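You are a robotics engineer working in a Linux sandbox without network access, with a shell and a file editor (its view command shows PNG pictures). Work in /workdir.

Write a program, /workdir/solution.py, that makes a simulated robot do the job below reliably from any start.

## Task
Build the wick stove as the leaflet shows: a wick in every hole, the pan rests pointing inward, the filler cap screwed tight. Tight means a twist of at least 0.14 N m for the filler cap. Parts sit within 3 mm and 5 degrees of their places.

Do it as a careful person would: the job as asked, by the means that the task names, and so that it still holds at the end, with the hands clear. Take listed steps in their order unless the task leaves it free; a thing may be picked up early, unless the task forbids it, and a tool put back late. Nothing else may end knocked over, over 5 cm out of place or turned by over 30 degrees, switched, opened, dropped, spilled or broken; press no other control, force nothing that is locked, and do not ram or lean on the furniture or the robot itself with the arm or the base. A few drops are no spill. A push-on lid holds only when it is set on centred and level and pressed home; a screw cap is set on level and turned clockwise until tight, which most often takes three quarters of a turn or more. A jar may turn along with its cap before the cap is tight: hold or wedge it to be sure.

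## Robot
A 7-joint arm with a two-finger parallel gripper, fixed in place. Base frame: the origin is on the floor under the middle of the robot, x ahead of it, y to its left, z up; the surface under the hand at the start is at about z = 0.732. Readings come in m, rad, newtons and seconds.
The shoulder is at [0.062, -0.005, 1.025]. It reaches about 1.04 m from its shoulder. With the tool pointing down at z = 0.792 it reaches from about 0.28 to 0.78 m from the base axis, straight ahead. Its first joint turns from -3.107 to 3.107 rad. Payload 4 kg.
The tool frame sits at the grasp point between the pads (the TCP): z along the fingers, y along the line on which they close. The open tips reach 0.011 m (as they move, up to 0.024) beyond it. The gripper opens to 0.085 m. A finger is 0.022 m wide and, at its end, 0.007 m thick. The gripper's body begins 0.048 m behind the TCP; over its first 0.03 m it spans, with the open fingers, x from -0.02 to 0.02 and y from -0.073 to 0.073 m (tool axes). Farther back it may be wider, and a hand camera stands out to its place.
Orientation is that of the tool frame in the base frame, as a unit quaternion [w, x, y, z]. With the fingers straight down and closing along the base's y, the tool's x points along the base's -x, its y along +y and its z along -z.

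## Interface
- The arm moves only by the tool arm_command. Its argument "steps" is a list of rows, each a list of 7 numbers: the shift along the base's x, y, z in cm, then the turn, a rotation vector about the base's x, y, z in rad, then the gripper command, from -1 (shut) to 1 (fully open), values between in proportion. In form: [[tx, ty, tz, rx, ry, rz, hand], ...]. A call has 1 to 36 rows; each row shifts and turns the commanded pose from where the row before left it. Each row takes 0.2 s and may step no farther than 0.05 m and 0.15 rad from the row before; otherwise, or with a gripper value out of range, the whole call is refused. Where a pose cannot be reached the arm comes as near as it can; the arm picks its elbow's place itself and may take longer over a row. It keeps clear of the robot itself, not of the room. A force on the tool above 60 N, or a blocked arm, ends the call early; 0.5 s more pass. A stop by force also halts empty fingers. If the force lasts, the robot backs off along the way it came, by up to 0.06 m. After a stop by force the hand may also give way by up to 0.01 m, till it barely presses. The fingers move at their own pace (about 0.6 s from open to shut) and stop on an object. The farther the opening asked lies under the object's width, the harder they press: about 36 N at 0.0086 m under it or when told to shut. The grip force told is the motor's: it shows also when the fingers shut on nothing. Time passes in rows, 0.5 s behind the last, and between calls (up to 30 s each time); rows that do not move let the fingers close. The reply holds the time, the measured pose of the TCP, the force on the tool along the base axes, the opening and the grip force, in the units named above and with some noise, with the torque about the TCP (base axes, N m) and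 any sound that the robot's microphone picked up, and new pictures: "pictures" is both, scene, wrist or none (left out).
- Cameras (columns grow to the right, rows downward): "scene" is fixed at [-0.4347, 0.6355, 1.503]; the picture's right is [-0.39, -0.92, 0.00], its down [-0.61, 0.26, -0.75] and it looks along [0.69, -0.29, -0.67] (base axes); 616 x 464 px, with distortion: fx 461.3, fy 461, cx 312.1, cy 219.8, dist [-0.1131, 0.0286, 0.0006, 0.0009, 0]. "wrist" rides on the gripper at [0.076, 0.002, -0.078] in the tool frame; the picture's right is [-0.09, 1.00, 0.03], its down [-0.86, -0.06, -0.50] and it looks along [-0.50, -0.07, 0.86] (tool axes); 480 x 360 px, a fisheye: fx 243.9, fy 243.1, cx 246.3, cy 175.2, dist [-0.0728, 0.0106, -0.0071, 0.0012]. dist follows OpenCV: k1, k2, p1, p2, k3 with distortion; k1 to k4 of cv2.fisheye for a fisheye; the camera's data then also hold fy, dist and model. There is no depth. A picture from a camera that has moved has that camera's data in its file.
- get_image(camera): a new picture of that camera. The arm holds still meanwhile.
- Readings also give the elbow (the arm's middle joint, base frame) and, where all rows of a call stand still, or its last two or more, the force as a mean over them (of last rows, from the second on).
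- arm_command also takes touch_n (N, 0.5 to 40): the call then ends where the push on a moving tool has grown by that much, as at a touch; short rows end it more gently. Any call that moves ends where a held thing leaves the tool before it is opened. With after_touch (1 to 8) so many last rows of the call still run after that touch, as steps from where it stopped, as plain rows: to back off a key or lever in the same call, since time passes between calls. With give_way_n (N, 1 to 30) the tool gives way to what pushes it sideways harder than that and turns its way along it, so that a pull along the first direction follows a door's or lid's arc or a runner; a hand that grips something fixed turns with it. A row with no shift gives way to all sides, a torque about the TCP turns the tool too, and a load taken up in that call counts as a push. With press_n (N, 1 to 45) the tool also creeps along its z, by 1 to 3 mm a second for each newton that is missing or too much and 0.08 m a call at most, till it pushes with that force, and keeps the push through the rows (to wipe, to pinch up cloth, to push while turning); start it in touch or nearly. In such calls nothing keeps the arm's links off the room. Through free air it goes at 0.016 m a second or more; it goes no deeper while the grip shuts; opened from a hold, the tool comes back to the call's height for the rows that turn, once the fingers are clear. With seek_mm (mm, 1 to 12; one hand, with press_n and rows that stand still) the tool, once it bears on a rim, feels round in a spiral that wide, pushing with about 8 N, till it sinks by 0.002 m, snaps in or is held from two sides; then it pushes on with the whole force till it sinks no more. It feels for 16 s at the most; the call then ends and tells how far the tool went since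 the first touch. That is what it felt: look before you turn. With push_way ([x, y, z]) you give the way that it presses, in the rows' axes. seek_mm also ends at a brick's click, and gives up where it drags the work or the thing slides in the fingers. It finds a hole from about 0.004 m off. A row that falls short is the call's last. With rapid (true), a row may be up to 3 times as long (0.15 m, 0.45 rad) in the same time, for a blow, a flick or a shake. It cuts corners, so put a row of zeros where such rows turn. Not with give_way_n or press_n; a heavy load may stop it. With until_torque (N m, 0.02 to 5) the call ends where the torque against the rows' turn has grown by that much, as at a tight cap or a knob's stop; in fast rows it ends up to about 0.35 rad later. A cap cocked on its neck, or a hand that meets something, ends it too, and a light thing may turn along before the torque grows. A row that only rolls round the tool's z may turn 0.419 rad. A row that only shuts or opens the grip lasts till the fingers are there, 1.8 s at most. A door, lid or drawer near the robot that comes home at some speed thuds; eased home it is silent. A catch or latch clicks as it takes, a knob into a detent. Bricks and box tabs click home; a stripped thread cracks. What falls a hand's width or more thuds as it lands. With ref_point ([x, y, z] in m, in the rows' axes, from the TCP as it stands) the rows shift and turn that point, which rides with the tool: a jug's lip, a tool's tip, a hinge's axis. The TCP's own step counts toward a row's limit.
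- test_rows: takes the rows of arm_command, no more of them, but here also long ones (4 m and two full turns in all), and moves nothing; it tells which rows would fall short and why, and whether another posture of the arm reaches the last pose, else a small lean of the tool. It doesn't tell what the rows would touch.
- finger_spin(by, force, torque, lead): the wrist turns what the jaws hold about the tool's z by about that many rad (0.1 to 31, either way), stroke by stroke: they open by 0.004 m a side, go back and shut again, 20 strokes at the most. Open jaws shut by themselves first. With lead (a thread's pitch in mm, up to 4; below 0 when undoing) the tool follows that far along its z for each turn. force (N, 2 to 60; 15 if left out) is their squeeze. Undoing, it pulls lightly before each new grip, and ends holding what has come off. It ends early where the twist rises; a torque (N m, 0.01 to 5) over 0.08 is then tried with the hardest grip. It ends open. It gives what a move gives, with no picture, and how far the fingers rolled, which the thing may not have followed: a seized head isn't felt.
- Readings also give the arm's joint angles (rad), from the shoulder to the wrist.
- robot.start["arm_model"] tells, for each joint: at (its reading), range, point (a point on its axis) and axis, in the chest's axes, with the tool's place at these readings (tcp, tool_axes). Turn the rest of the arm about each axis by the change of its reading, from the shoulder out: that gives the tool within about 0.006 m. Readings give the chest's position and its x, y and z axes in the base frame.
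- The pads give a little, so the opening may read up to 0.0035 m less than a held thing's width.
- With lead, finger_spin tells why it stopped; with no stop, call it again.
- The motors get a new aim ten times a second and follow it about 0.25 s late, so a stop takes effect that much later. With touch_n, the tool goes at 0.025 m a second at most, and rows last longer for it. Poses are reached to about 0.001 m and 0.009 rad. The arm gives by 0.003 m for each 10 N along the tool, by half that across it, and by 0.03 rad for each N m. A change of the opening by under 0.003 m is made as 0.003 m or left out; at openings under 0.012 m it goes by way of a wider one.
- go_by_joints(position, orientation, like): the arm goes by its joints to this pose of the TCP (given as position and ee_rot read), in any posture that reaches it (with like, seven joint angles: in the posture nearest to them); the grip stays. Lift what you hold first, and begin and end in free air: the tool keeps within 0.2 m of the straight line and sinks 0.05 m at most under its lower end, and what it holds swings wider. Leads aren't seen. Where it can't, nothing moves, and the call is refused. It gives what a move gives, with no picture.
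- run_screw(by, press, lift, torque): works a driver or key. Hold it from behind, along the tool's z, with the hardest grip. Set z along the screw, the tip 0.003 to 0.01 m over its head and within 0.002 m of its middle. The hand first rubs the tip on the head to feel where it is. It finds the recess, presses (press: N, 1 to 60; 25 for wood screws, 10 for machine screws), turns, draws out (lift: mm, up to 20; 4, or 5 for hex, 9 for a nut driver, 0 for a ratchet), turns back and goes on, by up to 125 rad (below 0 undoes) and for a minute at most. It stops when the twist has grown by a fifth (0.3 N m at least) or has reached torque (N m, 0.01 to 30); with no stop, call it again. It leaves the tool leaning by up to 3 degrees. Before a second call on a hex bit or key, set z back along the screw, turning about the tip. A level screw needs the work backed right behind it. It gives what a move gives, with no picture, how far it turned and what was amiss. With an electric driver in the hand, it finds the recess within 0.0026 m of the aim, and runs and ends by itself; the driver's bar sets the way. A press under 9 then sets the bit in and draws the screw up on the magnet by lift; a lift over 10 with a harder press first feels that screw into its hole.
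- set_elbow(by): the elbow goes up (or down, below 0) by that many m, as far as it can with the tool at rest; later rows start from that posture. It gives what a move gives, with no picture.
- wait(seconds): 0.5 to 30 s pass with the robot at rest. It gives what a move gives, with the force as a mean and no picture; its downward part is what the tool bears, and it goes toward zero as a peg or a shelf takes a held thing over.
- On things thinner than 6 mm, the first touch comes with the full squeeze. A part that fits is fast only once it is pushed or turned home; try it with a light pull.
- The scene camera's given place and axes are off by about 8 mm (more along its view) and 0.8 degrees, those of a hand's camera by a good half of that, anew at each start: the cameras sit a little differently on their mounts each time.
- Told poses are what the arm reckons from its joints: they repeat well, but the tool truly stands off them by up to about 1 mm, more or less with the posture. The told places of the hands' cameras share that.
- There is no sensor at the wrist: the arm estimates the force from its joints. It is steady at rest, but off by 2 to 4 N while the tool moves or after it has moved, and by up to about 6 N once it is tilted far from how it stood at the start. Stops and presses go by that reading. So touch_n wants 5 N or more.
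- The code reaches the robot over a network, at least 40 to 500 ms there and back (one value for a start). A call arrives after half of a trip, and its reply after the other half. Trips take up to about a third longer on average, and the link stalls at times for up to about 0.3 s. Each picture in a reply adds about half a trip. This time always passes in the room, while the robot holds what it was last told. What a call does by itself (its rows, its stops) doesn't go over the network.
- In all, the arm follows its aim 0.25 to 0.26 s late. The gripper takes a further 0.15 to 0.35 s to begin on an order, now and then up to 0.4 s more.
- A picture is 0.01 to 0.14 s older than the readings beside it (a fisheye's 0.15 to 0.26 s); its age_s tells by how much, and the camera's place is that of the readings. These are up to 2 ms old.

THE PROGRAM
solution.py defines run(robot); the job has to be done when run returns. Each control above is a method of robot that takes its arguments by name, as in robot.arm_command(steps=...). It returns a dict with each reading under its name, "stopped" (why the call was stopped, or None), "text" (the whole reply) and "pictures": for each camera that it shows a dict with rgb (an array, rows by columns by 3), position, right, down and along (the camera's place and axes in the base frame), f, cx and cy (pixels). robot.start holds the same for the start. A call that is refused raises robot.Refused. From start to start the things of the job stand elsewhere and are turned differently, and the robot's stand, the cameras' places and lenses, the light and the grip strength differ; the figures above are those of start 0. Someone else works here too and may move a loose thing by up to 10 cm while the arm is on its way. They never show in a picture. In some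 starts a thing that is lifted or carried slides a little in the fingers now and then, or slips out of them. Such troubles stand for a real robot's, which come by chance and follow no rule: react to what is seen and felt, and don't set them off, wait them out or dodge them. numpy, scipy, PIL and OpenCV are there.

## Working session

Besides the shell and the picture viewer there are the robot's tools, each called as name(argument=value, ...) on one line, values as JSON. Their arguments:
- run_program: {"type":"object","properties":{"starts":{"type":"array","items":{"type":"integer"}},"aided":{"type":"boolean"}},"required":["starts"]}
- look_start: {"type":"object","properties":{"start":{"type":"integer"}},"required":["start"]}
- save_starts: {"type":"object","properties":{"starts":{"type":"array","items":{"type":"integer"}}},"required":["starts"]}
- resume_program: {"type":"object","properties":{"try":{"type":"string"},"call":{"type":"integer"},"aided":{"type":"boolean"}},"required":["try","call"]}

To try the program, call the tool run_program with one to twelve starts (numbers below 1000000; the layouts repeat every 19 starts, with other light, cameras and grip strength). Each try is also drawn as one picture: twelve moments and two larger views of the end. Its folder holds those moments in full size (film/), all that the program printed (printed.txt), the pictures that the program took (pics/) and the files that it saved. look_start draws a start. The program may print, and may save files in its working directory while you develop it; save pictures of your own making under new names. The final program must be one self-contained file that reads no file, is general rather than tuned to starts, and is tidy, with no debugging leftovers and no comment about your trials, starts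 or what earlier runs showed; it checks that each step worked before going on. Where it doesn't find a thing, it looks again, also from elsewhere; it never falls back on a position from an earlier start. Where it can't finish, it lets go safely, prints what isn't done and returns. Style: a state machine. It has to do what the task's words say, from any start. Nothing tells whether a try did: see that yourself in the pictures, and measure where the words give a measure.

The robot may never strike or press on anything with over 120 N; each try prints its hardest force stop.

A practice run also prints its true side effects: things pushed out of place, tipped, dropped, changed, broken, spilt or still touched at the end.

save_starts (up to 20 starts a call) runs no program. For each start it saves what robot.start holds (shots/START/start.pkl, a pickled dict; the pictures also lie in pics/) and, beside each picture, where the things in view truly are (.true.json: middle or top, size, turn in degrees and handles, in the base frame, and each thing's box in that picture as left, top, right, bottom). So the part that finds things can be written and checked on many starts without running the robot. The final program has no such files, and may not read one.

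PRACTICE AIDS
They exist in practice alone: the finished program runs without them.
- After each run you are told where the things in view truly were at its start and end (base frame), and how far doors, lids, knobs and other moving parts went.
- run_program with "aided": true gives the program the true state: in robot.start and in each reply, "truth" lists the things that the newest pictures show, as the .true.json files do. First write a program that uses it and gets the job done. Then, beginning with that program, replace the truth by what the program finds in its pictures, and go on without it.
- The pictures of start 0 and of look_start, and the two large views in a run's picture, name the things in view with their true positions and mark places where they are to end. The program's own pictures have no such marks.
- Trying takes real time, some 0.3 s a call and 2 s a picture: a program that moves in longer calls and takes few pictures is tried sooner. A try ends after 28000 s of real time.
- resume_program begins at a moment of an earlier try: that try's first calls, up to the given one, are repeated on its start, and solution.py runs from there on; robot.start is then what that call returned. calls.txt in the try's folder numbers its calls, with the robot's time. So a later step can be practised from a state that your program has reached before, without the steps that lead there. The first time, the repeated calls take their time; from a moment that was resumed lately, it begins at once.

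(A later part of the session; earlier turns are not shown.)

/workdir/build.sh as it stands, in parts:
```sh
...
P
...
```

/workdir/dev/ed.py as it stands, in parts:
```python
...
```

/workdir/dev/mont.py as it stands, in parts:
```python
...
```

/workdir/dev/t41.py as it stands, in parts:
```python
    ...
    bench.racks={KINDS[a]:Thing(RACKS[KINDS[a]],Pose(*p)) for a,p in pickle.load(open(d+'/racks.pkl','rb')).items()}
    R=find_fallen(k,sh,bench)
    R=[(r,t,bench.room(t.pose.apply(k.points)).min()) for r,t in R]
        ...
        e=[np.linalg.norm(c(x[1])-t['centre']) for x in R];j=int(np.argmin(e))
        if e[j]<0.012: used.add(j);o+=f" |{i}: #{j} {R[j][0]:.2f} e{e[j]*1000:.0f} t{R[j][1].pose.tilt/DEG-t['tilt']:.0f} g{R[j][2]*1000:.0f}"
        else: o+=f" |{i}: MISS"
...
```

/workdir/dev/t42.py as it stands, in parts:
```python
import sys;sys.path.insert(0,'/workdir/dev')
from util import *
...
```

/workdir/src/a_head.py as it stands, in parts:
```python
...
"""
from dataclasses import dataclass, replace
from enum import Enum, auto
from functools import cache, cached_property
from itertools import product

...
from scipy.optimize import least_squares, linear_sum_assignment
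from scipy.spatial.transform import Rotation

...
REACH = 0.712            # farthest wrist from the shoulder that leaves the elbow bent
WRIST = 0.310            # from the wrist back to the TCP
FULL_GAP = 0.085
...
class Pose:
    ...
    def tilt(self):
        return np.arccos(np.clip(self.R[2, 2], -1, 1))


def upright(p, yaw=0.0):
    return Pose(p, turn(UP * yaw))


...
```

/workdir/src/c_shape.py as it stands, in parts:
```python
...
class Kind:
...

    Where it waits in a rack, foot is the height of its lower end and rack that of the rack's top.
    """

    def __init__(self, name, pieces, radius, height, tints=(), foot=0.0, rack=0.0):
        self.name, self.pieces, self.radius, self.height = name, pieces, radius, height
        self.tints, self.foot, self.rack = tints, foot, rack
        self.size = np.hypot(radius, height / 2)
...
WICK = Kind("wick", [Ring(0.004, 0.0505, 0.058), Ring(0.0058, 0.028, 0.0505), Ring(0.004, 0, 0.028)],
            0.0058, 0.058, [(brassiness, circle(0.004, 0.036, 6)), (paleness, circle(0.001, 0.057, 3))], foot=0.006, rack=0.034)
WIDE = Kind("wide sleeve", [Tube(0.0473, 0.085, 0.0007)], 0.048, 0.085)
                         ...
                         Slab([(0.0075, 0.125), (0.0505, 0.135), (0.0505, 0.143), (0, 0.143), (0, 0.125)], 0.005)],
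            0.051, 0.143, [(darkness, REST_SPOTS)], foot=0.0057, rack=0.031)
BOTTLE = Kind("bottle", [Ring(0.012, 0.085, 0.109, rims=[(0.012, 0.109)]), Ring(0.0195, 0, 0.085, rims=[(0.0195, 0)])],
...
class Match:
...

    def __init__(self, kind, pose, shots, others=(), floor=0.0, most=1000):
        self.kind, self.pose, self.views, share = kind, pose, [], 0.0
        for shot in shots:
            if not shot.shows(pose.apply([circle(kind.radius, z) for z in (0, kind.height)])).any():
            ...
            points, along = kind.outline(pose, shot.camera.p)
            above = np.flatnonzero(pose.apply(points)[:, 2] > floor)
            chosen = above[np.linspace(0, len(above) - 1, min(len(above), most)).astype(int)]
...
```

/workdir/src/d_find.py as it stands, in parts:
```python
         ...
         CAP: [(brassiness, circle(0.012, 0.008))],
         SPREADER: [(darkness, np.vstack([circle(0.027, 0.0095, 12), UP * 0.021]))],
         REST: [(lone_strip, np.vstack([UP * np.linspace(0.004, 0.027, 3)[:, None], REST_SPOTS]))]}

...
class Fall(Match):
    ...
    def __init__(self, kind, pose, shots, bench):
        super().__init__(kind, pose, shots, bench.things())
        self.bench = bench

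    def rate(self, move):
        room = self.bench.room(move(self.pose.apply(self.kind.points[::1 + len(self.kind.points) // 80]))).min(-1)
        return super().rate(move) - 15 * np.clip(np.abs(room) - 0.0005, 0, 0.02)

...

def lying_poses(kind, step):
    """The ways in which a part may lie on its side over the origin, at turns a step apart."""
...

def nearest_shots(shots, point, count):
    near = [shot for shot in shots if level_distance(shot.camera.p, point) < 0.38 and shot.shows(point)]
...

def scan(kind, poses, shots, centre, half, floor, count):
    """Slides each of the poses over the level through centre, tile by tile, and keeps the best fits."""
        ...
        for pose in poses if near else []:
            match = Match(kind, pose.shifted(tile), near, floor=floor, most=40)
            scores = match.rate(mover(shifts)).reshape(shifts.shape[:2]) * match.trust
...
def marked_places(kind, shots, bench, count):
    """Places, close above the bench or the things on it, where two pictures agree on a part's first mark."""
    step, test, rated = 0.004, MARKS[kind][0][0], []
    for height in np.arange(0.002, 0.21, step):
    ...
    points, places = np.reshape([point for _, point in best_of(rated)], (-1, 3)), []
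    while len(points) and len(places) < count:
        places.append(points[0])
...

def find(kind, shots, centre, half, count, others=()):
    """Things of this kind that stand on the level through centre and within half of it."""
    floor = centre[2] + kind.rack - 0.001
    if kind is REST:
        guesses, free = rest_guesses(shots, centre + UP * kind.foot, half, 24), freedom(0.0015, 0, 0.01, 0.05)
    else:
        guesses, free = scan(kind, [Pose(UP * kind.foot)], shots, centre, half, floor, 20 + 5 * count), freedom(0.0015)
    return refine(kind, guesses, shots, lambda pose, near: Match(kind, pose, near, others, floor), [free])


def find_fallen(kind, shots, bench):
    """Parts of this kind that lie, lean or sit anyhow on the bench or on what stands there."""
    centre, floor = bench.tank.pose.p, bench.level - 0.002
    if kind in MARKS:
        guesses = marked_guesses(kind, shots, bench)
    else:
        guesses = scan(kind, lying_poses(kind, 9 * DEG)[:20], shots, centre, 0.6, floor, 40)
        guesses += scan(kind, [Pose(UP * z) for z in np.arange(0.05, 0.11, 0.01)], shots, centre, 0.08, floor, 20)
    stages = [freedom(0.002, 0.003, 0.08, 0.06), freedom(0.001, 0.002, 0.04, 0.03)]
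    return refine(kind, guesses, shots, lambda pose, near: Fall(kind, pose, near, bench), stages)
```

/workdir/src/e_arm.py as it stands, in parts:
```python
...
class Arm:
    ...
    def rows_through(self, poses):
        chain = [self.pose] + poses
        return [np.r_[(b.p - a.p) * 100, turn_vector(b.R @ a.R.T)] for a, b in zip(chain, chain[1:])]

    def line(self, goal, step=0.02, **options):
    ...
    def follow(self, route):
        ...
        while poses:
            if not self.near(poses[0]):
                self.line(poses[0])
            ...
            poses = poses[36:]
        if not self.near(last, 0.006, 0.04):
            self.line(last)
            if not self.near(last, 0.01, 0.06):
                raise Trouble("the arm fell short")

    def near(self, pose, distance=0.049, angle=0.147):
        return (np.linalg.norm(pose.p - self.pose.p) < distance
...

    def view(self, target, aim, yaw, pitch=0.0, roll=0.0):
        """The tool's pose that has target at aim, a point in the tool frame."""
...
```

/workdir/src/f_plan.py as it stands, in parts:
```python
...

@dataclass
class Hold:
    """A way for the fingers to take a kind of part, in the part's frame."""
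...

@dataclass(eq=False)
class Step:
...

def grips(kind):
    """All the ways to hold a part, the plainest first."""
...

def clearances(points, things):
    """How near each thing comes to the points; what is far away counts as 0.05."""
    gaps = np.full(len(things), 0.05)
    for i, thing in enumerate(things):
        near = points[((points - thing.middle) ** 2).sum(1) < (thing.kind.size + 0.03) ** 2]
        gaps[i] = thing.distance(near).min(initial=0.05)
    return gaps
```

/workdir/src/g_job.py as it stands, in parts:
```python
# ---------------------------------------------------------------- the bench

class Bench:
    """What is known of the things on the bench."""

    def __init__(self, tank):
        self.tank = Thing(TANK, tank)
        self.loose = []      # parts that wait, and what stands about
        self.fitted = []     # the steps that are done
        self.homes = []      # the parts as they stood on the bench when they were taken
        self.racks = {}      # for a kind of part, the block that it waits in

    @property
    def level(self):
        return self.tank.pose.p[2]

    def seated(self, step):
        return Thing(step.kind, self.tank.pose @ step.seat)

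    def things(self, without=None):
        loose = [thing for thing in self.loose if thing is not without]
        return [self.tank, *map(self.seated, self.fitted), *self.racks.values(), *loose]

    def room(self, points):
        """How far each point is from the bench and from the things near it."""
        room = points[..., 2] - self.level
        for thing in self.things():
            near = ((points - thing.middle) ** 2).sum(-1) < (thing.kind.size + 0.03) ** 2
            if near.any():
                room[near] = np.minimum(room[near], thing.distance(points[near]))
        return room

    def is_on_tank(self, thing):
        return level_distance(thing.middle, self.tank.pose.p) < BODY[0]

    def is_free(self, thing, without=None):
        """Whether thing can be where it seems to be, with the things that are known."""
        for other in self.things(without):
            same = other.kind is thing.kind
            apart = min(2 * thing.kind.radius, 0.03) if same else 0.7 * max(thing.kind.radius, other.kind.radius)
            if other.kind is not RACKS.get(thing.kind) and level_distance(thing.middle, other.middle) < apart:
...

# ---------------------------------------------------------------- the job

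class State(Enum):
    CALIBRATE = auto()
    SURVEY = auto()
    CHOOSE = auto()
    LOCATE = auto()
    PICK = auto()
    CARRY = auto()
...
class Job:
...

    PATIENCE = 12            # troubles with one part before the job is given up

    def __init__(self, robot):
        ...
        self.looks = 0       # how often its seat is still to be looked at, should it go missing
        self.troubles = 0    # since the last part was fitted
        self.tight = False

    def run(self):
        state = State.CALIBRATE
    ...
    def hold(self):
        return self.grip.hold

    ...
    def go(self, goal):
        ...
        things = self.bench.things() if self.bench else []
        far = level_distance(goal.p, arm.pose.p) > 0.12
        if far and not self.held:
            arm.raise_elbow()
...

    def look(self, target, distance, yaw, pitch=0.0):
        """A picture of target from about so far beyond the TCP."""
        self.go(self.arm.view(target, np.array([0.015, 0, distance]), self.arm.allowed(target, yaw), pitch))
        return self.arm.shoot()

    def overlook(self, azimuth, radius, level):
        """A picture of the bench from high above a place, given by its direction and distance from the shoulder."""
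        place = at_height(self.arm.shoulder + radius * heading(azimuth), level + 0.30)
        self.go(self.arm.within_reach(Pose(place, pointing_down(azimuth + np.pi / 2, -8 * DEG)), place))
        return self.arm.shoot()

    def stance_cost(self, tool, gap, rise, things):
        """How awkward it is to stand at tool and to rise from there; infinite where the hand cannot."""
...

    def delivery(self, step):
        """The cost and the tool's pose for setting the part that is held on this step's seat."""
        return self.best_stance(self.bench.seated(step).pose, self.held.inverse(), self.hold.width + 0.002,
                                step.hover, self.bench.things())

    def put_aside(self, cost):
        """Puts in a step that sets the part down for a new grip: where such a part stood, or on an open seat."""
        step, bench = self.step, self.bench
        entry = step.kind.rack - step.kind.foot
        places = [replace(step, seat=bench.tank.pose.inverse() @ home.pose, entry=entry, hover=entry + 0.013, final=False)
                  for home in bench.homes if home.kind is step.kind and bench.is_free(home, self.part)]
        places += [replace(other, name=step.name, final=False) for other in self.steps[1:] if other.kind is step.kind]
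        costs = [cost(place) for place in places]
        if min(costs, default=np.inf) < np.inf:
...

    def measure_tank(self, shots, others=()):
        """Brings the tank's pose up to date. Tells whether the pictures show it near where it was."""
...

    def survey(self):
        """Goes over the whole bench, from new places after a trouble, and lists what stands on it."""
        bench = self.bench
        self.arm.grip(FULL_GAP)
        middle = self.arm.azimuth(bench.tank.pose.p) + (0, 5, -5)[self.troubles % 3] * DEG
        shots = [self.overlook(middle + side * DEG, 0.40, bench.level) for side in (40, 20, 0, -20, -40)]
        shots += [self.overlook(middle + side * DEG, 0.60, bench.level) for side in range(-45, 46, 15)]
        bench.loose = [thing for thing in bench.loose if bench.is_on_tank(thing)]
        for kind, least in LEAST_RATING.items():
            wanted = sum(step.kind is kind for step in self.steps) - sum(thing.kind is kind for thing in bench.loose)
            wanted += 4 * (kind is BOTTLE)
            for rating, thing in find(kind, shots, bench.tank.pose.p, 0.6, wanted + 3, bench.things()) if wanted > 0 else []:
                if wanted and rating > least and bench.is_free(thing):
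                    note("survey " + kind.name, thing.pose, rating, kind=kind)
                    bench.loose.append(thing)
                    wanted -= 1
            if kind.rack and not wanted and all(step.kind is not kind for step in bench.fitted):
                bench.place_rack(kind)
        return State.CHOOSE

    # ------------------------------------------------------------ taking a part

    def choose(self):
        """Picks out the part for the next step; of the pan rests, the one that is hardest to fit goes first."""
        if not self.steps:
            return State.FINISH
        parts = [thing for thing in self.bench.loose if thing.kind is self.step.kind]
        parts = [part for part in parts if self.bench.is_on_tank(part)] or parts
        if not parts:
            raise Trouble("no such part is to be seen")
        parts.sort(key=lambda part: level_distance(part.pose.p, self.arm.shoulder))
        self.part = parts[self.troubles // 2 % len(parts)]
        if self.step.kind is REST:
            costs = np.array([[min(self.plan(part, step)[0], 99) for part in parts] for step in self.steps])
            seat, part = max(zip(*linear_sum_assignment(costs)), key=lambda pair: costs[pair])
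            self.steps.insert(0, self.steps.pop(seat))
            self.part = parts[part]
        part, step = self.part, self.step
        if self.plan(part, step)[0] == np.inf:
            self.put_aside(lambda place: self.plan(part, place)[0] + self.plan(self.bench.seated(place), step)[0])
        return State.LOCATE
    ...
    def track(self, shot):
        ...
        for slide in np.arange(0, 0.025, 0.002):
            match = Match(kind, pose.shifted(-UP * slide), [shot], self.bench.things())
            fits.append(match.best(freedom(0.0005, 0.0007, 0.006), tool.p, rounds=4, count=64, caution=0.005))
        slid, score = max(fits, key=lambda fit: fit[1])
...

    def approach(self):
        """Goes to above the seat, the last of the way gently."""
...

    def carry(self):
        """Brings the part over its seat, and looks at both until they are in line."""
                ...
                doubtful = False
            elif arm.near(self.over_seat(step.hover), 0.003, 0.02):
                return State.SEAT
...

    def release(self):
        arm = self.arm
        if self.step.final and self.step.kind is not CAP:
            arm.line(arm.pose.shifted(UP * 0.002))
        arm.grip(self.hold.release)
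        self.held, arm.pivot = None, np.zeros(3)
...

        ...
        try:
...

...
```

```bash
cd /workdir && cat > /tmp/e.py <<'E'
import sys;sys.path.insert(0,'/workdir/dev')
from ed import *
# ---- shapes
sub('c_shape.py','''    Where it waits in a rack, foot is the height of its lower end and rack that of the rack's top.
''','''    Where it waits in a rack, foot is the height of its lower end, and sunk is how deep it stands in the rack.
''')
sub('c_shape.py','foot=0.0, rack=0.0','foot=0.0, sunk=0.0')
sub('c_shape.py','self.tints, self.foot, self.rack = tints, foot, rack','self.tints, self.foot, self.sunk = tints, foot, sunk')
sub('c_shape.py','foot=0.006, rack=0.034','foot=0.006, sunk=0.028')
sub('c_shape.py','foot=0.0057, rack=0.031','foot=0.0057, sunk=0.0253')
between('c_shape.py','RACKS = ','\n\n\n','''RACKS = {WICK: Kind("wick block", [Slab(box(-0.08, 0.08, 0, 0.034), 0.08)], 0.09, 0.034),
         REST: Kind("slotted block", [Slab(box(-0.08, 0.08, 0, 0.031), 0.09)], 0.092, 0.031)}
TUBES = (WIDE, NARROW, SHIELD)''')
sub('c_shape.py','def __init__(self, kind, pose, shots, others=(), floor=0.0, most=1000):\n        self.kind, self.pose, self.views, share = kind, pose, [], 0.0\n',
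 'def __init__(self, kind, pose, shots, others=(), held=False, most=1000):\n        self.kind, self.pose, self.views, share = kind, pose, [], 0.0\n        self.bottom = (kind.sunk if pose.stands and not held else 0) - 0.001\n')
sub('c_shape.py','pose.apply(points)[:, 2] > floor','points[:, 2] > self.bottom')
sub('a_head.py','''        return np.arccos(np.clip(self.R[2, 2], -1, 1))
''','''        return np.arccos(np.clip(self.R[2, 2], -1, 1))

    @property
    def stands(self):
        return self.tilt < 15 * DEG
''')
# ---- finder
between('d_find.py','         SPREADER: [(darkness, np.v','         REST: [(lone','')
between('d_find.py','        self.bench = bench\n','        return super().rate','''        points = kind.points[kind.points[:, 2] > self.bottom]
        self.bench, self.points = bench, pose.apply(points[::1 + len(points) // 80])

    def rate(self, move):
        room = self.bench.room(move(self.points)).min(-1)
''')
between('d_find.py','def lying_poses','def nearest_shots','''def lying_poses(kind, yaws):
    """The ways in which a part may lie over the origin, with its lower end pointing toward each of the yaws."""
    rolls = (0, np.pi / 2, -np.pi / 2) if kind is REST else (0,)
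    axes = [turn(UP * yaw) @ turn([0, -np.pi / 2, 0]) @ turn(UP * roll) for roll in rolls for yaw in yaws]
    return [Pose(-UP * (kind.points @ R[2]).min() - R[:, 2] * kind.height / 2, R) for R in axes]


def squared(thing):
    """The same thing, described in the plainest way: a tube with its top up, a round part with its y axis level."""
    axis = thing.pose.R[:, 2] * (-1 if thing.kind in TUBES and thing.pose.tilt > np.pi / 2 else 1)
    R = thing.pose.R if thing.kind is REST else turn(UP * bearing(axis)) @ turn([0, np.arccos(np.clip(axis[2], -1, 1)), 0])
    return Thing(thing.kind, Pose(thing.middle - axis * thing.kind.height / 2, R))


''')
sub('d_find.py','def scan(kind, poses, shots, centre, half, floor, count):','def scan(kind, poses, shots, centre, half, count):')
sub('d_find.py','near, floor=floor, most=40)','near, most=40)')
between('d_find.py','    step, test, rated = ','    while len(points)','''    step, test, rated, places = 0.004, MARKS[kind][0][0], [], []
    for height in np.arange(0.002, 0.21, step):
        points = level_grid(bench.tank.pose.p + UP * height, 0.6, step).reshape(-1, 3)
        votes = np.sort([sample(shot.map(test), shot.project(points)) * (level_distance(points, shot.camera.p) < 0.42)
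                         for shot in shots], 0)
        points, votes = points[votes[-2] > 0.3], [0.1, 0.1, 0.4, 0.4] @ votes[-4:, votes[-2] > 0.3]
        room = bench.room(points)
        rated.append(np.c_[room - votes, points][(room > 0) & (room < 0.6 * kind.size + 0.005)])
    rated = np.vstack(rated)
    points = rated[np.argsort(rated[:, 0]), 1:]
''')
between('d_find.py','def find(kind',None,'''def find(kind, shots, centre, half, count, others=()):
    """Things of this kind that stand on the level through centre and within half of it."""
    if kind is REST:
        guesses, free = rest_guesses(shots, centre + UP * kind.foot, half, 24), freedom(0.0015, 0, 0.01, 0.05)
    else:
        guesses, free = scan(kind, [Pose(UP * kind.foot)], shots, centre, half, 20 + 5 * count), freedom(0.0015)
    return refine(kind, guesses, shots, lambda pose, near: Match(kind, pose, near, others), [free])


def fit_fallen(kind, guesses, shots, bench):
    stages = [freedom(0.002, 0.003, 0.08, 0.06), freedom(0.001, 0.0015, 0.03, 0.02)]
    return refine(kind, guesses, shots, lambda pose, near: Fall(kind, pose, near, bench), stages)


def fallen_guesses(kind, shots, bench):
    """Poses at which a part may lie, lean or sit on the bench or on what stands there."""
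    if kind in MARKS:
        return marked_guesses(kind, shots, bench)
    guesses = scan(kind, [Pose(UP * z) for z in np.arange(0.05, 0.17, 0.008)], shots, bench.tank.pose.p, 0.08, 30)
    for rack in bench.racks.values():
        guesses += scan(kind, [Pose(UP * rack.kind.height)], shots, rack.pose.p, 0.08, 8)
    if kind in TUBES:
        guesses += scan(kind, lying_poses(kind, np.arange(0, 180, 9) * DEG), shots, bench.tank.pose.p, 0.6, 40)
    return guesses
''')
# ---- grips
between('f_plan.py','@dataclass\nclass Hold','@dataclass(eq=False)','')
between('f_plan.py','def grips','@cache','')
between('f_plan.py','def clearances',None,'''def clearances(points, things):
    """How near each thing comes to the points; what is far away counts as 0.05."""
    gaps = np.full(len(things), 0.05)
    for i, thing in enumerate(things):
        near = points[((points - thing.middle) ** 2).sum(1) < (thing.kind.size + 0.03) ** 2]
        if len(near):
            gaps[i] = min(thing.distance(near).min(), 0.05)
    return gaps


@dataclass
class Grip:
    """The fingers on a part, in the part's frame."""
    pose: Pose           # of the tool
    away: np.ndarray     # the shift that takes the open fingers clear of the part
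    cost: float
    width: float         # the opening with the part between the pads
    opening: float       # on the way in
    release: float       # on the way out


def holds(kind, gaps, low, inset, places=((0, 0),), yaws=(0,), cost=0.0):
    """Grips from a part's top, at many slants.

    low is the height of the fingertips' lowest corner. The middle of the contact lies inset from their end, over a place.
    """
    for pitch, yaw, place in product(np.arange(-48, 49, 4) * DEG, yaws, places):
        R = pointing_down(yaw * DEG, pitch)
        contact = np.array([*place, low + 0.011 * abs(np.sin(pitch)) + inset * np.cos(pitch)])
        pose = Pose(contact - (tip_reach(gaps[0]) - inset) * R[:, 2], R)
        yield Grip(pose, UP * (kind.height - low + 0.006), cost + 2.5 * abs(pitch) + 0.8 * pitch ** 2, *gaps)


def pinches(kind, width, across, heights, depths, cost=0.0):
    """Grips from all sides that close along across, on the part's axis; the fingertips reach a depth beyond it."""
    first = Rotation.align_vectors([across], [[0, 1, 0]])[0].as_matrix() if across[1] >= 0 else turn(UP * np.pi)
    angles = [0] if across[2] else np.arange(0, 360, 15) * DEG
    for angle, height, depth, corner in product(angles, heights, depths, (0, -1, 1)):
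        inset = depth / np.hypot(1, corner)
        R = first @ turn([0, angle, 0])
        pose = Pose(UP * height - R @ [corner * (0.011 - inset), 0, tip_reach(width) - inset], R)
        if kind.distance(pose.apply(hand_points(width + 0.008))).min() > 0.001:
            total = cost + 0.002 / depth + 0.3 * abs(corner) + 30 * abs(height - heights[0])
            yield Grip(pose, -R[:, 2] * (0.025 + depth + width / 2), total, width, width + 0.009, width + 0.007)


@cache
def grips(kind, fallen=False):
    """All the ways to take a part, the plainest first."""
    plain = {CAP: [holds(kind, (0.030, 0.048, 0.040), 0.004, 0.006)],
             WICK: [holds(kind, (0.012, 0.028, 0.018), 0.0405, 0.006)],
             WIDE: [holds(kind, (0.0035, 0.018, 0.014), 0.063, 0.010, ((0, -0.0468), (0, 0.0468)))],
             NARROW: [holds(kind, (0.056, 0.072, 0.064), 0.071, 0.009)],
             SPREADER: [holds(kind, (0.014, 0.032, 0.026), 0.013, 0.006)],
             SHIELD: [holds(kind, (0.003, 0.018, 0.012), 0.077, 0.009, ((0, -0.066), (0, 0.066)))],
             REST: [holds(kind, (0.005, 0.022, 0.018), 0.107, 0.018, ((0.006, 0),), (0, 180)),
                    holds(kind, (0.058, 0.074, 0.068), 0.119, 0.014, ((0.0215, 0),), (90, -90), cost=2.0)]}
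    others = {CAP: [pinches(kind, 0.030, (0, 1, 0), (0.010,), (0.008,))],
              WICK: [pinches(kind, 0.012, (0, 1, 0), (0.040, 0.046, 0.033), (0.009, 0.0043)),
                     pinches(kind, 0.008, (0, 1, 0), (0.014,), (0.004,), cost=3.0),
                     *(pinches(kind, 0.058, (0, 0, way), (0.029,), (0.004,), cost=3.0) for way in (1, -1))],
              NARROW: [pinches(kind, 0.055, (0, 1, 0), (0.045, 0.075, 0.02), (0.014,))],
              REST: [*(pinches(kind, 0.015, (way, 0, 0), (0.088, 0.105, 0.06), (0.008, 0.0017)) for way in (1, -1)),
                     *(pinches(kind, 0.005, (0, way, 0), (0.095, 0.125, 0.06), (0.014, 0.006)) for way in (1, -1))]}
    return sorted(chain(*plain[kind], *others.get(kind, []) * fallen), key=lambda grip: grip.cost)


@cache
def turns(kind):
    """The turns that leave a part as it is: about its axis and, for a tube, end for end."""
    spins = [upright(np.zeros(3), yaw) for yaw in ([0] if kind is REST else np.arange(0, 360, 15) * DEG)]
    return spins + [Pose(UP * kind.height, turn([0, np.pi, 0])) @ spin for spin in spins if kind in TUBES]
''')
sub('a_head.py','from itertools import product','from itertools import chain, product')
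sub('e_arm.py','''        chain = [self.pose] + poses
        return [np.r_[(b.p - a.p) * 100, turn_vector(b.R @ a.R.T)] for a, b in zip(chain, chain[1:])]
''','''        return [np.r_[(b.p - a.p) * 100, turn_vector(b.R @ a.R.T)] for a, b in zip([self.pose] + poses, poses)]
''')
E
python3 /tmp/e.py; python3 -c "import scipy;print(scipy.__version__)"; free -m
```

```text
1.16.1
               total        used        free      shared  buff/cache   available
Mem:            3984         352        3578          13         274        3632
Swap:              0           0           0
```

```bash
cd /workdir && cat > /tmp/e.py <<'E'
import sys;sys.path.insert(0,'/workdir/dev')
from ed import *
sub('f_plan.py','''    first = Rotation.align_vectors([across], [[0, 1, 0]])[0].as_matrix() if across[1] >= 0 else turn(UP * np.pi)
''','''    first = np.array([np.roll(across, -1), across, np.cross(np.roll(across, -1), across)]).T
''')
sub('f_plan.py','@dataclass\nclass Grip','@dataclass(eq=False)\nclass Grip')
open('/workdir/src/f_plan.py','a').write('''

# ---------------------------------------------------------------- the bench

class Bench:
    """What is known of the things on the bench."""

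    def __init__(self, tank):
        self.tank = Thing(TANK, tank)
        self.loose = []      # parts that wait, and what stands about
        self.fitted = []     # the steps that are done
        self.racks = {}      # for a kind of part, the block that it waits in
        self.homes = []      # the parts as they stood when they were taken
        self.misses = []     # the tool's poses at which the part in hand was not got

    @property
    def level(self):
        return self.tank.pose.p[2]

    def seated(self, step):
        return Thing(step.kind, self.tank.pose @ step.seat)

    def things(self, without=None):
        loose = [thing for thing in self.loose if thing is not without]
        return [self.tank, *map(self.seated, self.fitted), *self.racks.values(), *loose]

    def waiting(self, kind):
        return [thing for thing in self.loose if thing.kind is kind]

    def room(self, points):
        """How far each point is from the bench and from the things near it."""
        room = points[..., 2] - self.level
        for thing in self.things():
            near = ((points - thing.middle) ** 2).sum(-1) < (thing.kind.size + 0.03) ** 2
            if near.any():
                room[near] = np.minimum(room[near], thing.distance(points[near]))
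        return room

    def is_stray(self, thing):
        """Whether thing does anything but stand on the bench or in its rack."""
        return thing.pose.tilt > 6 * DEG or abs(thing.pose.p[2] - self.level - thing.kind.foot) > 0.003

    def is_known(self, thing):
        return any(other.kind is thing.kind and np.linalg.norm(thing.middle - other.middle) < 0.4 * thing.kind.size
                   for other in self.things())

    def is_free(self, thing, without=None):
        """Whether thing can stand where it seems to, with the things that are known."""
        for other in self.things(without):
            same = other.kind is thing.kind
            apart = min(2 * thing.kind.radius, 0.03) if same else 0.7 * max(thing.kind.radius, other.kind.radius)
            if other not in self.racks.values() and level_distance(thing.middle, other.middle) < apart:
                return False
        return self.room(thing.middle[None])[0] > -0.002 and level_distance(thing.middle, self.tank.pose.p) > BODY[0]

    def place_rack(self, kind, complete):
        """Puts the block under the parts of this kind, which stand in rows along it, unless it is known better."""
        feet = np.array([thing.pose.p for thing in self.waiting(kind)])
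        if len(feet) and (complete or kind not in self.racks or self.racks[kind].distance(feet).max() > 0):
            along = np.linalg.svd(feet - feet.mean(0))[2][0]
            self.racks[kind] = Thing(RACKS[kind], upright(at_height(feet.mean(0), self.level), bearing(along)))

    def laid_flat(self, thing):
        """The thing set exactly flat on the bench, if it nearly is so."""
        R = thing.pose.R
        side = np.abs(R[2]).argmax()
        slant = np.cross(R[:, side] * np.sign(R[2, side]), UP)
        R = turn(slant) @ R
        pose = Pose(thing.middle - R[:, 2] * thing.kind.height / 2, R)
        gap = pose.apply(thing.kind.points)[:, 2].min() - self.level
        flat = np.linalg.norm(slant) * thing.kind.size < 0.003 and abs(gap) < 0.0025
        return Thing(thing.kind, pose.shifted(-UP * gap)) if flat else thing


class Area:
    """The smallest convex piece of the bench that holds the given points."""

    def __init__(self, points):
        self.sides = ConvexHull(np.vstack(points)[:, :2]).equations

    def depth(self, points):
        return -(points[..., :2] @ self.sides[:, :2].T + self.sides[:, 2]).max(-1)


class Planner:
    """Weighs the ways to take one part and to set it down, with the bench as it is now."""

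    def __init__(self, arm, bench, part):
        self.arm, self.bench, self.part = arm, bench, part
        self.things = bench.things(without=part)
        own = [thing.middle + circle(thing.kind.radius, 0)
               for thing in bench.things() + bench.homes + [part] if thing.kind is not BOTTLE]
        self.area, self.lane = Area(own), Area(own + [arm.shoulder + circle(0.2, 0)])
        self.seated, self.best_stance = cache(bench.seated), cache(self.best_stance)

    def stance_cost(self, tool, gap, rise):
        """How awkward it is to stand at tool and to rise from there; infinite where the hand cannot."""
        arm, lean = self.arm, np.pi - tool.tilt
        if lean > 56 * DEG:
            return np.inf
        near, far = sorted([arm.stretch(tool), arm.stretch(tool.shifted(UP * rise))])
        points = tool.apply(hand_points(gap))
        if far > REACH or near < FOLD + 0.06 * lean or points[:, 2].min() < self.bench.level + 0.0005:
            return np.inf
        twist, gaps = abs(arm.twist(tool)), clearances(points, self.things)
        if twist > 162 * DEG or gaps.min() < 0.001:
            return np.inf
        tight = np.clip(1 - gaps / 0.025, 0, None) ** 2
        outside = max(-self.lane.depth(tool.apply([0, 0, -0.22])), 0)
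        misses = sum(tool.near(miss, 0.015, 25 * DEG) for miss in self.bench.misses)
        return (2 * tight.max() + 0.3 * tight.sum() + 60 * max(far - REACH + 0.015, 0)
                + 0.1 * twist + 0.6 * lean ** 2 + 60 * outside + 2 * misses)

    def best_stance(self, thing, grip, gap, rise):
        """The cost of the best way to stand at thing with the tool's pose grip, and the turn of thing that it takes."""
        costs = [self.stance_cost(thing.pose @ spin @ grip, gap, rise) for spin in turns(thing.kind)]
        return min(costs), turns(thing.kind)[np.argmin(costs)]

    def plan(self, part, step):
        """The grip that suits both the part's place and its seat: its cost, the grip, and the turn for taking it."""
        best = (np.inf, None, None)
        for grip in grips(part.kind, not (part.pose.stands and step.seat.stands)):
            cost = grip.cost
            if cost < best[0]:
                picking, spin = self.best_stance(part, grip.pose, grip.opening, LIFT)
                cost += picking
            if cost < best[0]:
                cost += self.best_stance(self.seated(step), grip.pose, grip.width + 0.005, step.hover + 0.012)[0]
            if cost < best[0]:
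                best = (cost, grip, spin)
        return best

    def detour(self, place, step):
        """The cost of fitting the part by way of place; high where that only leads on to another place."""
        first = self.plan(self.part, place)[0]
        return first + min(self.plan(self.seated(place), step)[0], 30 + 10 * place.seat.tilt) if first < np.inf else first

    def free_spots(self):
        """Places among the work's own things with room to lay the part down, at an easy reach."""
        grid, size = level_grid(self.bench.tank.pose.p, 0.5, 0.02), self.part.kind.size
        room = np.min([level_distance(grid, thing.middle) - thing.kind.radius for thing in self.things], 0)
        room = np.minimum(room, self.area.depth(grid) + 0.02) - size
        score = np.minimum(room, 0.05) - 0.2 * np.abs(level_distance(grid, self.arm.shoulder) - 0.54)
        return [grid[index] for index in peaks(score, 3, 5) if room[index] > 0]

    def places_aside(self, steps):
        """Steps that set the part down for a new grip: on an open seat, where such a part stood, or on its side."""
        step, kind, bench = steps[0], self.part.kind, self.bench
        poses = [home.pose @ upright(np.zeros(3), yaw) for home in bench.homes for yaw in (0, np.pi)[:1 + (kind is REST)]
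                 if home.kind is kind and bench.is_free(home, self.part)]
        for spot in [] if self.part.pose.stands else self.free_spots():
            yaws = self.arm.azimuth(spot) + np.array([0, 45, -45, 90, -90]) * DEG
            poses += [pose.shifted(spot) for pose in lying_poses(kind, yaws)]
        places = [replace(other, name=step.name, final=False) for other in steps[1:] if other.kind is kind]
        for pose in poses:
            entry = kind.sunk * pose.stands
            places.append(replace(step, seat=bench.tank.pose.inverse() @ pose, entry=entry, hover=entry + 0.013, final=False))
        return places
''')
sub('a_head.py','from scipy.spatial.transform','from scipy.spatial import ConvexHull\nfrom scipy.spatial.transform')
sub('a_head.py','WRIST = 0.310','FOLD = 0.228             # nearest wrist to the shoulder\nWRIST = 0.310')
sub('a_head.py','''    @property
    def yaw(self)''','''    def near(self, other, distance, angle):
        return np.linalg.norm(other.p - self.p) < distance and np.linalg.norm(turn_vector(other.R @ self.R.T)) < angle

    @property
    def yaw(self)''')
between('e_arm.py','    def near(self','    def view','')
sub('e_arm.py','self.near(poses[0])','self.pose.near(poses[0], 0.049, 0.147)')
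sub('e_arm.py','self.near(last, 0.006','self.pose.near(last, 0.006')
sub('e_arm.py','self.near(last, 0.01,','self.pose.near(last, 0.01,')
# ---- job
between('g_job.py','# ---------------------------------------------------------------- the bench','# ---------------------------------------------------------------- the job','')
sub('g_job.py','''    SURVEY = auto()
''','''    SURVEY = auto()
    SEARCH = auto()
    EXAMINE = auto()
''')
between('g_job.py','    PATIENCE = 12','    def run(self)','''    PATIENCE = 16            # setbacks with one part before the job is given up

    def __init__(self, robot):
        self.robot, self.arm = robot, Arm(robot)
        self.bench = None
        self.steps = leaflet()
        self.overview = []   # the pictures of the last survey
        self.suspects = []   # where a part that is missing may be
        self.part = None     # the thing to be fitted next
        self.grip = None     # how it is taken
        self.spin = None     # its turn where it is taken, later its turn on the seat
        self.held = None     # its pose in the tool frame, while it is held
        self.looks = 0       # how often its seat is still to be looked at, should it go missing
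        self.setbacks = 0    # since the last part was fitted
        self.tight = False

''')
s=open('/workdir/src/g_job.py').read().replace('self.troubles','self.setbacks').replace('self.hold.','self.grip.');open('/workdir/src/g_job.py','w').write(s)
sub('g_job.py','''    @property
    def hold(self):
        return self.grip.hold

''','')
sub('g_job.py','''        far = level_distance(goal.p, arm.pose.p) > 0.12
''','''        far = level_distance(goal.p, arm.pose.p) > 0.12 or goal.R[:, 2] @ arm.pose.R[:, 2] < 0.85
''')
between('g_job.py','    def look(self','    def overlook','''    def look(self, target, distance, yaw, pitch=0.0):
        """A picture of target from so far beyond the TCP, or farther where the hand has no room there."""
        arm, points = self.arm, hand_points(round(self.arm.opening, 3))
        for more in np.arange(0, 0.2, 0.02):
            pose = arm.view(target, np.array([0.015, 0, distance + more]), arm.allowed(target, yaw), pitch)
            if clearances(pose.apply(points), self.bench.things()).min() > 0.015 and arm.stretch(pose) > FOLD:
                break
        self.go(pose)
        return arm.shoot()

''')
between('g_job.py','    def stance_cost(self','    def measure_tank','')
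between('g_job.py','    def survey(self)','    @property\n    def holding','''    def survey(self):
        """Goes over the whole bench, from new places after a setback, and lists what stands on it."""
        bench = self.bench
        wanted = Counter(step.kind for step in self.steps)
        self.arm.grip(FULL_GAP)
        if self.overview:
            self.find_tank()
            wanted = Counter(thing.kind for thing in bench.loose if not bench.is_stray(thing))
        wanted[BOTTLE] = 4
        middle = self.arm.azimuth(bench.tank.pose.p) + (0, 7, -7)[self.setbacks % 3] * DEG
        radii = (0.40, 0.60) if self.setbacks % 4 < 2 else (0.33, 0.66)
        shots = [self.overlook(middle + side * DEG, radii[0], bench.level) for side in (40, 20, 0, -20, -40)]
        shots += [self.overlook(middle + side * DEG, radii[1], bench.level) for side in range(-45, 46, 15)]
        self.overview, bench.loose = shots, []
        for kind, least in LEAST_RATING.items():
            found = find(kind, shots, bench.tank.pose.p, 0.6, wanted[kind] + 3, bench.things()) if wanted[kind] else []
            for rating, thing in found:
                if len(bench.waiting(kind)) < wanted[kind] and rating > least and bench.is_free(thing):
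                    note("survey " + kind.name, thing.pose, rating, kind=kind)
                    bench.loose.append(thing)
            if kind in RACKS:
                bench.place_rack(kind, complete=len(bench.waiting(kind)) == sum(step.kind is kind for step in leaflet()))
        return State.SEARCH

    def search(self):
        """Where a part is missing, lists the places at which the survey's pictures may show it."""
        bench, kind = self.bench, self.step.kind
        guesses = [bench.seated(step).pose for step in self.steps if step.kind is kind]
        if len(bench.waiting(kind)) >= len(guesses):
            return State.CHOOSE
        guesses += [thing.pose for _, thing in find(kind, self.overview, bench.tank.pose.p, 0.6, len(guesses))[:15]]
        found = fit_fallen(kind, guesses + fallen_guesses(kind, self.overview, bench), self.overview, bench)
        found = [(rating, thing) for rating, thing in found if rating > 0.5 * LEAST_RATING[kind] and not bench.is_known(thing)]
        note("search", found[0][1].pose if found else bench.tank.pose, *(rating for rating, _ in found[:5]), kind=kind)
        self.suspects = [thing for _, thing in found[:3 + self.setbacks // 2]]
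        return State.EXAMINE

    def examine(self):
        """Looks from four sides at the next place where the part may be."""
        arm, bench, kind = self.arm, self.bench, self.step.kind
        if not self.suspects:
            return State.CHOOSE
        suspect, arm.opening = self.suspects.pop(0), FULL_GAP
        with bench.assuming(suspect):
            shots = [self.look(suspect.middle, 0.10 + 0.7 * kind.size, arm.azimuth(suspect.middle) + side * DEG, -8 * DEG)
                     for side in (45, 135, 225, 315)]
        reverse = Pose(UP * (0.0785 if kind is WICK else kind.height), turn([0, np.pi, 0]))
        guesses = [suspect.pose @ flip @ Pose(UP * slide) for flip in (Pose(np.zeros(3)), reverse) for slide in (0, -0.005, 0.005)]
        rating, thing = fit_fallen(kind, guesses, shots, bench)[0]
        note("examine", thing.pose, rating, thing.middle[2] * 1000 - bench.level * 1000, kind=kind)
        if rating > LEAST_RATING[kind] and not bench.is_known(thing):
            bench.loose.append(bench.laid_flat(squared(thing)))
            self.suspects = []
        return State.EXAMINE

    # ------------------------------------------------------------ taking a part

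    def planner(self, part=None):
        return Planner(self.arm, self.bench, part or self.part)

    def put_aside(self, planner, cost, limit=np.inf):
        """Puts in a step that sets the part down for a new grip, if one costs less than limit."""
        places = planner.places_aside(self.steps)
        costs = [cost(place) for place in places]
        if min(costs, default=np.inf) < limit:
            self.steps.insert(0, places[np.argmin(costs)])
            note("stage", self.seat_pose, min(costs), *self.step.seat.p, self.step.seat.tilt / DEG)

    def choose(self):
        """Picks out the part for the next step: a stray one first, and of the pan rests the one that is hardest to fit."""
        if not self.steps or self.setbacks >= self.PATIENCE:
            return State.FINISH
        bench, kind = self.bench, self.step.kind
        parts = sorted(bench.waiting(kind), key=lambda part: level_distance(part.pose.p, self.arm.shoulder))
        if not parts:
            raise Trouble("no such part is to be seen")
        if kind is REST or any(map(bench.is_stray, parts)):
            costs = np.array([[min(planner.plan(planner.part, step)[0], 99) for step in self.steps if step.kind is kind]
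                              for planner in map(self.planner, parts)])
            first, seat = max(zip(*linear_sum_assignment(costs)), key=lambda pair: (bench.is_stray(parts[pair[0]]), costs[pair]))
            self.steps.insert(0, self.steps.pop(seat))
            parts.insert(0, parts.pop(first))
        for planner in map(self.planner, parts):
            self.part, direct = planner.part, planner.plan(planner.part, self.step)[0]
            if direct == np.inf or not self.part.pose.stands:
                self.put_aside(planner, partial(planner.detour, step=self.step), direct - 2)
            if direct < np.inf or not self.step.final:
                return State.LOCATE
        raise Trouble("the hand cannot get at the part")

    def locate(self):
        """Looks at the part from close by, last from right above the grip."""
        arm, bench, part = self.arm, self.bench, self.part
        _, self.grip, self.spin = self.planner().plan(part, self.step)
        tool, shots = part.pose @ self.spin @ self.grip.pose, []
        note("plan", tool, _, 180 - self.grip.pose.tilt / DEG, 180 - tool.tilt / DEG, self.grip.width * 1000)
        arm.opening = max(self.grip.opening, 0.05)
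        free = freedom(0.002, yaw=0.0 if part.pose.stands else 0.02)
        if part.kind is REST and part.pose.stands:
            shots.append(self.look(part.pose.apply([0.01, 0, 0.10]), 0.13, yaw_of(tool.R) + 60 * DEG))
            free = freedom(0.002, 0.0005, 0.015, 0.03)
        self.go(arm.within_reach(tool.shifted(UP * 0.055), tool.p))
        shots.append(arm.shoot())
        pose, score = Match(part.kind, part.pose, shots, bench.things(without=part)).best(free, rounds=12)
        note("locate", pose, score, tint_of(part.kind, pose, shots), kind=part.kind)
        if score * tint_of(part.kind, pose, shots) < (0.2 if bench.is_stray(part) else 0.27):
            bench.loose.remove(part)
            raise Trouble("the part is not where it was")
        part.pose = pose
        return State.PICK

    def pick(self):
        arm, bench, part, grip = self.arm, self.bench, self.part, self.grip
        stance = part.pose @ self.spin @ grip.pose
        before = stance.shifted((part.pose @ self.spin).R @ grip.away)
        bench.misses.append(stance)
        arm.opening = grip.opening
        arm.line(before)
        arm.settle(before, 0.001)
        if arm.line(stance, step=0.005, touch_n=8) and not arm.pose.near(stance, 0.002, 0.03):
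            arm.line(before, step=0.008)
            raise Trouble("the fingers met something on the way in")
        arm.settle(stance, 0.0007)
        arm.grip(0.0)
        self.held = grip.pose.inverse().shifted(-stance.local(arm.pose.p) * [1, 0, 1])
        bench.loose.remove(part)
        self.check_grip()
        bench.misses.pop()
        if not bench.is_stray(part):
            bench.homes.append(Thing(part.kind, upright(part.pose.p, part.pose.yaw)))
        arm.line(stance.shifted(UP * LIFT), step=0.008)
        self.track(arm.shoot())
        return State.CARRY

''')
sub('f_plan.py','''    def room(self, points):''','''    @contextmanager
    def assuming(self, thing):
        """Counts thing among those on the bench for a while, so that the hand keeps clear of it."""
        self.loose.append(thing)
        try:
            yield
        finally:
            self.loose.remove(thing)

    def room(self, points):''')
sub('a_head.py','from dataclasses','from collections import Counter\nfrom contextlib import contextmanager\nfrom dataclasses')
sub('a_head.py','cache, cached_property','cache, cached_property, partial')
sub('g_job.py','[shot], self.bench.things())\n            fits','[shot], self.bench.things(), held=True)\n            fits')
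between('g_job.py','    def approach(self)','    def carry','''    def delivery(self, step):
        """The cost of setting the part that is held on this step's seat, and its turn there."""
        return self.planner().best_stance(self.bench.seated(step), self.held.inverse(), self.grip.width + 0.002, step.hover)

    def approach(self):
        """Goes to above the seat, the last of the way gently."""
        cost, self.spin = self.delivery(self.step)
        if cost == np.inf:
            raise Trouble("the hand cannot get at the seat")
        self.go(self.over_seat(self.step.hover + 0.02))
        self.arm.line(self.over_seat(self.step.hover), step=0.005, touch_n=7)

''')
sub('g_job.py','arm.near(self.over_seat','arm.pose.near(self.over_seat')
sub('g_job.py','self.step.kind is REST and not self.grip.cost else None','self.step.kind is REST and self.part.pose.stands and self.grip.width < 0.01 else None')
between('g_job.py','    def release(self)','    def sector','''    def release(self):
        arm, step = self.arm, self.step
        if step.kind is not CAP and step.final:
            arm.line(arm.pose.shifted(UP * 0.002))
        away = (arm.pose @ self.held).R @ self.grip.away
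        arm.grip(self.grip.release)
        self.held, arm.pivot = None, np.zeros(3)
        arm.line(arm.pose.shifted(away), step=0.008)
        if step.final:
            self.looks = 2
            return State.INSPECT
        self.suspects = [self.bench.seated(self.steps.pop(0))]
        self.setbacks += 1
        return State.EXAMINE

    def inspect(self):
        """Looks from two sides whether the part sits in its place."""
        arm, bench, step = self.arm, self.bench, self.step
        self.looks -= 1
        arm.opening = max(arm.opening, 0.06)
        part, yaw = bench.seated(step), yaw_of(arm.pose.R)
        side = (80 if arm.twist(arm.pose) < 70 * DEG else -80) * DEG
        with bench.assuming(part):
            shots = [self.look(part.pose.apply(UP * step.kind.height), 0.10, yaw + angle) for angle in (0, side)]
            if not self.measure_tank(shots):
                self.find_tank()
        match = Match(step.kind, self.seat_pose, shots, bench.things())
        part.pose, score = match.best(freedom(0.001, 0.002, 0.015, 0.03 * (step.kind is REST)), rounds=12)
        off = part.middle - bench.seated(step).middle
        note("inspect", part.pose, score, tint_of(step.kind, part.pose, shots), *(off * 1000), part.pose.tilt / DEG, kind=step.kind)
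        if score * tint_of(step.kind, part.pose, shots) < (0.48 if step.kind is SPREADER else 0.25):
            raise Trouble("the part is not to be seen in its place")
        if np.linalg.norm(off) > 0.0045 or part.pose.tilt > 4 * DEG:
            raise Trouble("the part does not sit right")
        if step.kind is CAP and not self.tight:
            return State.TIGHTEN
        bench.fitted.append(self.steps.pop(0))
        self.setbacks, self.looks, bench.misses = 0, 0, []
        return State.CHOOSE

''')
sub('g_job.py','arm.opening, self.looks, turned = self.grip.opening,','arm.opening, self.looks, turned = grips(CAP)[0].opening,')
sub('g_job.py','self.put_aside(lambda place: self.delivery(place)[0])','self.put_aside(self.planner(), lambda place: self.delivery(place)[0])')
E
python3 /tmp/e.py && ./build.sh && cat > dev/t13.py <<'E'
from util import *
import util
class FR: pass
Job.choose.__globals__['note']=lambda *a,**k:None
def make(n):
    r=FR();r.start=pickle.load(open(f'/workdir/shots/{n}/start.pkl','rb'));T=truth(n)
    j=Job(r);j.bench=Bench(true_pose(T['stove tank'][0],TANK))
    for nm,k in NAMES.items():
        if k not in (TANK,CAP): j.bench.loose+=[Thing(k,true_pose(t,k)) for t in T.get(nm,[])]
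    for k in RACKS: j.bench.place_rack(k,True)
    return j
def advance(j):
    st=j.step;out=""
    if st.kind is not CAP or j.bench.waiting(CAP):
        j.choose()
        st=j.step;c,g,spin=j.planner().plan(j.part,st);j.bench.loose.remove(j.part)
        if not j.bench.is_stray(j.part): j.bench.homes.append(Thing(j.part.kind,upright(j.part.pose.p,j.part.pose.yaw)))
        if st.name not in [f'wick {i}' for i in range(2,8)] or c>3.5 or j.bench.is_stray(j.part): out+=f" |{st.name[:3]}{'' if st.final else 'UP' if st.seat.stands else 'LAY'} {c:.1f} {180-g.pose.tilt/DEG:.0f}"+(f"w{g.width*1000:.0f}" if st.kind is REST or not j.part.pose.stands else "")
    if not st.final: j.bench.loose.append(j.bench.seated(st))
    else: j.bench.fitted.append(st)
    j.steps.pop(0);return out
if __name__=='__main__':
  for n in range(19)[int(sys.argv[1])::2]:
    j=make(n);t0=time.time();out=f"{n:2d}"
    while j.steps: out+=advance(j)
    print(out,round(time.time()-t0))
E
dev/two.sh dev/t13.py
```

```text
 0 |wic 2.3 0 |wic 2.7 0 |wid 0.1 0 |nar 1.3 0 |fla 1.1 0 |win 2.2 0 |pan 1.8 0w5 |pan 0.6 0w5 |pan 0.4 0w5 27
 2 |wic 2.2 0 |wic 2.8 4 |wid 0.4 8 |nar 2.7 24 |fla 1.3 4 |win 2.3 0 |pan 2.7 20w5 |pan 0.5 0w5 |pan 0.5 0w5 19
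 4 |wic 2.2 0 |wic 2.7 4 |wid 0.5 8 |nar 2.7 24 |fla 1.7 12 |win 2.3 0 |pan 3.7 8w58 |pan 2.4 24w5 |pan 0.5 0w5 18
 6 |wic 2.2 0 |wic 2.6 0 |wid 1.4 24 |nar 2.4 20 |fla 1.2 0 |win 2.2 0 |panUP 2.1 12w5 |pan 1.3 12w5 |pan 1.7 4w5 |pan 0.5 0w5 25
 8 |wic 2.3 0 |wic 2.7 0 |wid 0.1 0 |nar 2.1 16 |fla 1.2 0 |win 2.8 12 |pan 2.2 12w5 |pan 1.6 0w5 |pan 0.5 0w5 26
10 |wic 2.2 0 |wic 2.7 0 |wid 0.0 0 |nar 1.4 0 |fla 1.1 0 |win 2.1 0 |pan 1.9 0w5 |pan 0.6 0w5 |pan 0.5 0w5 31
12 |wic 2.2 0 |wic 2.7 0 |wid 0.0 0 |nar 1.3 0 |fla 1.2 0 |win 2.1 0 |pan 1.8 0w5 |pan 0.5 0w5 |pan 0.5 0w5 31
14 |wic 2.2 0 |wic 2.6 0 |wid 0.0 0 |nar 2.4 20 |fla 1.1 0 |win 2.1 0 |pan 1.8 0w5 |pan 0.6 0w5 |pan 0.4 0w5 28
16 |wic 2.2 0 |wic 2.7 0 |wid 0.0 0 |nar 1.4 0 |fla 1.2 0 |win 2.1 0 |pan 1.8 0w5 |pan 0.5 0w5 |pan 0.5 0w5 29
18 |wic 2.3 0 |wic 2.7 0 |wid 0.9 16 |nar 1.5 4 |fla 1.1 0 |win 2.1 0 |pan 1.8 0w5 |pan 0.6 0w5 |pan 0.5 0w5 29
 1 |wic 2.4 0 |wic 2.7 0 |wid 0.4 8 |nar 1.9 12 |fla 1.1 0 |win 2.8 12 |pan 2.0 8w5 |pan 1.7 0w5 |pan 0.4 0w5 24
 3 |wic 2.2 0 |wic 2.6 0 |wid 0.0 0 |nar 2.7 24 |fla 1.3 4 |win 2.2 0 |pan 2.5 16w5 |pan 0.5 0w5 |pan 0.4 0w5 22
 5 |wic 2.2 0 |wic 2.7 0 |wid 0.0 0 |nar 2.9 24 |fla 1.1 0 |win 2.1 0 |pan 1.8 0w5 |pan 0.5 0w5 |pan 0.5 0w5 27
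 7 |wic 2.3 0 |wic 2.7 0 |wid 0.1 0 |nar 1.3 0 |fla 1.4 0 |win 2.1 0 |pan 1.9 0w5 |pan 0.6 0w5 |pan 0.5 0w5 30
 9 |wic 2.2 0 |wic 2.7 0 |wid 0.1 0 |nar 3.0 28 |fla 1.1 0 |win 2.1 0 |pan 2.0 12w5 |pan 1.7 0w5 |pan 0.6 0w5 27
11 |wic 2.2 0 |wic 2.7 0 |wid 0.0 0 |nar 1.8 8 |fla 1.1 0 |win 2.1 0 |pan 1.8 0w5 |pan 0.6 0w5 |pan 0.4 0w5 28
13 |wic 2.2 0 |wic 2.7 0 |wid 0.1 0 |nar 1.5 4 |fla 1.1 0 |win 2.1 0 |pan 1.8 0w5 |pan 0.5 0w5 |pan 0.3 0w5 29
15 |wic 2.2 0 |wic 2.6 0 |wid 0.0 0 |nar 1.9 12 |fla 1.1 0 |win 2.1 0 |pan 4.6 24w58 |pan 4.5 16w58 |pan 1.2 12w5 29
17 |wic 2.2 0 |wic 2.7 0 |wid 0.9 16 |nar 3.2 28 |fla 1.3 0 |win 2.8 12 |pan 2.6 16w5 |pan 0.5 0w5 |pan 0.5 0w5 23
```

```bash
cd /workdir && python3 - <<'E'
s=open('dev/t41.py').read()
s=s.replace("R=find_fallen(k,sh,bench)","R=fit_fallen(k,[t.pose for _,t in find(k,sh,bench.tank.pose.p,0.6,3)[:15]]+[bench.seated(s).pose for s in leaflet() if s.kind is k]+fallen_guesses(k,sh,bench),sh,bench)")
s=s.replace("used.add(j);","used.add(j);pickle.dump((d,k.name,R[j][1].pose.p-UP*bench.level,R[j][1].pose.R,th[0].pose.p,th[0].pose.yaw),open(f'/tmp/fallen_{i}.pkl','wb'));")
open('dev/t41.py','w').write(s)
E
(dev/two.sh dev/t41.py wick; dev/two.sh dev/t41.py flame; dev/two.sh dev/t41.py nar; dev/two.sh dev/t41.py wind; dev/two.sh dev/t41.py pan) > /tmp/all.txt 2>&1; mkdir -p dev/fp; cp /tmp/fallen_*.pkl dev/fp/; cat /tmp/all.txt
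```

```text
Still running in the background as job /tmp/bash_jobs.1000/6ba25a5bb908 (pid 3622).
```

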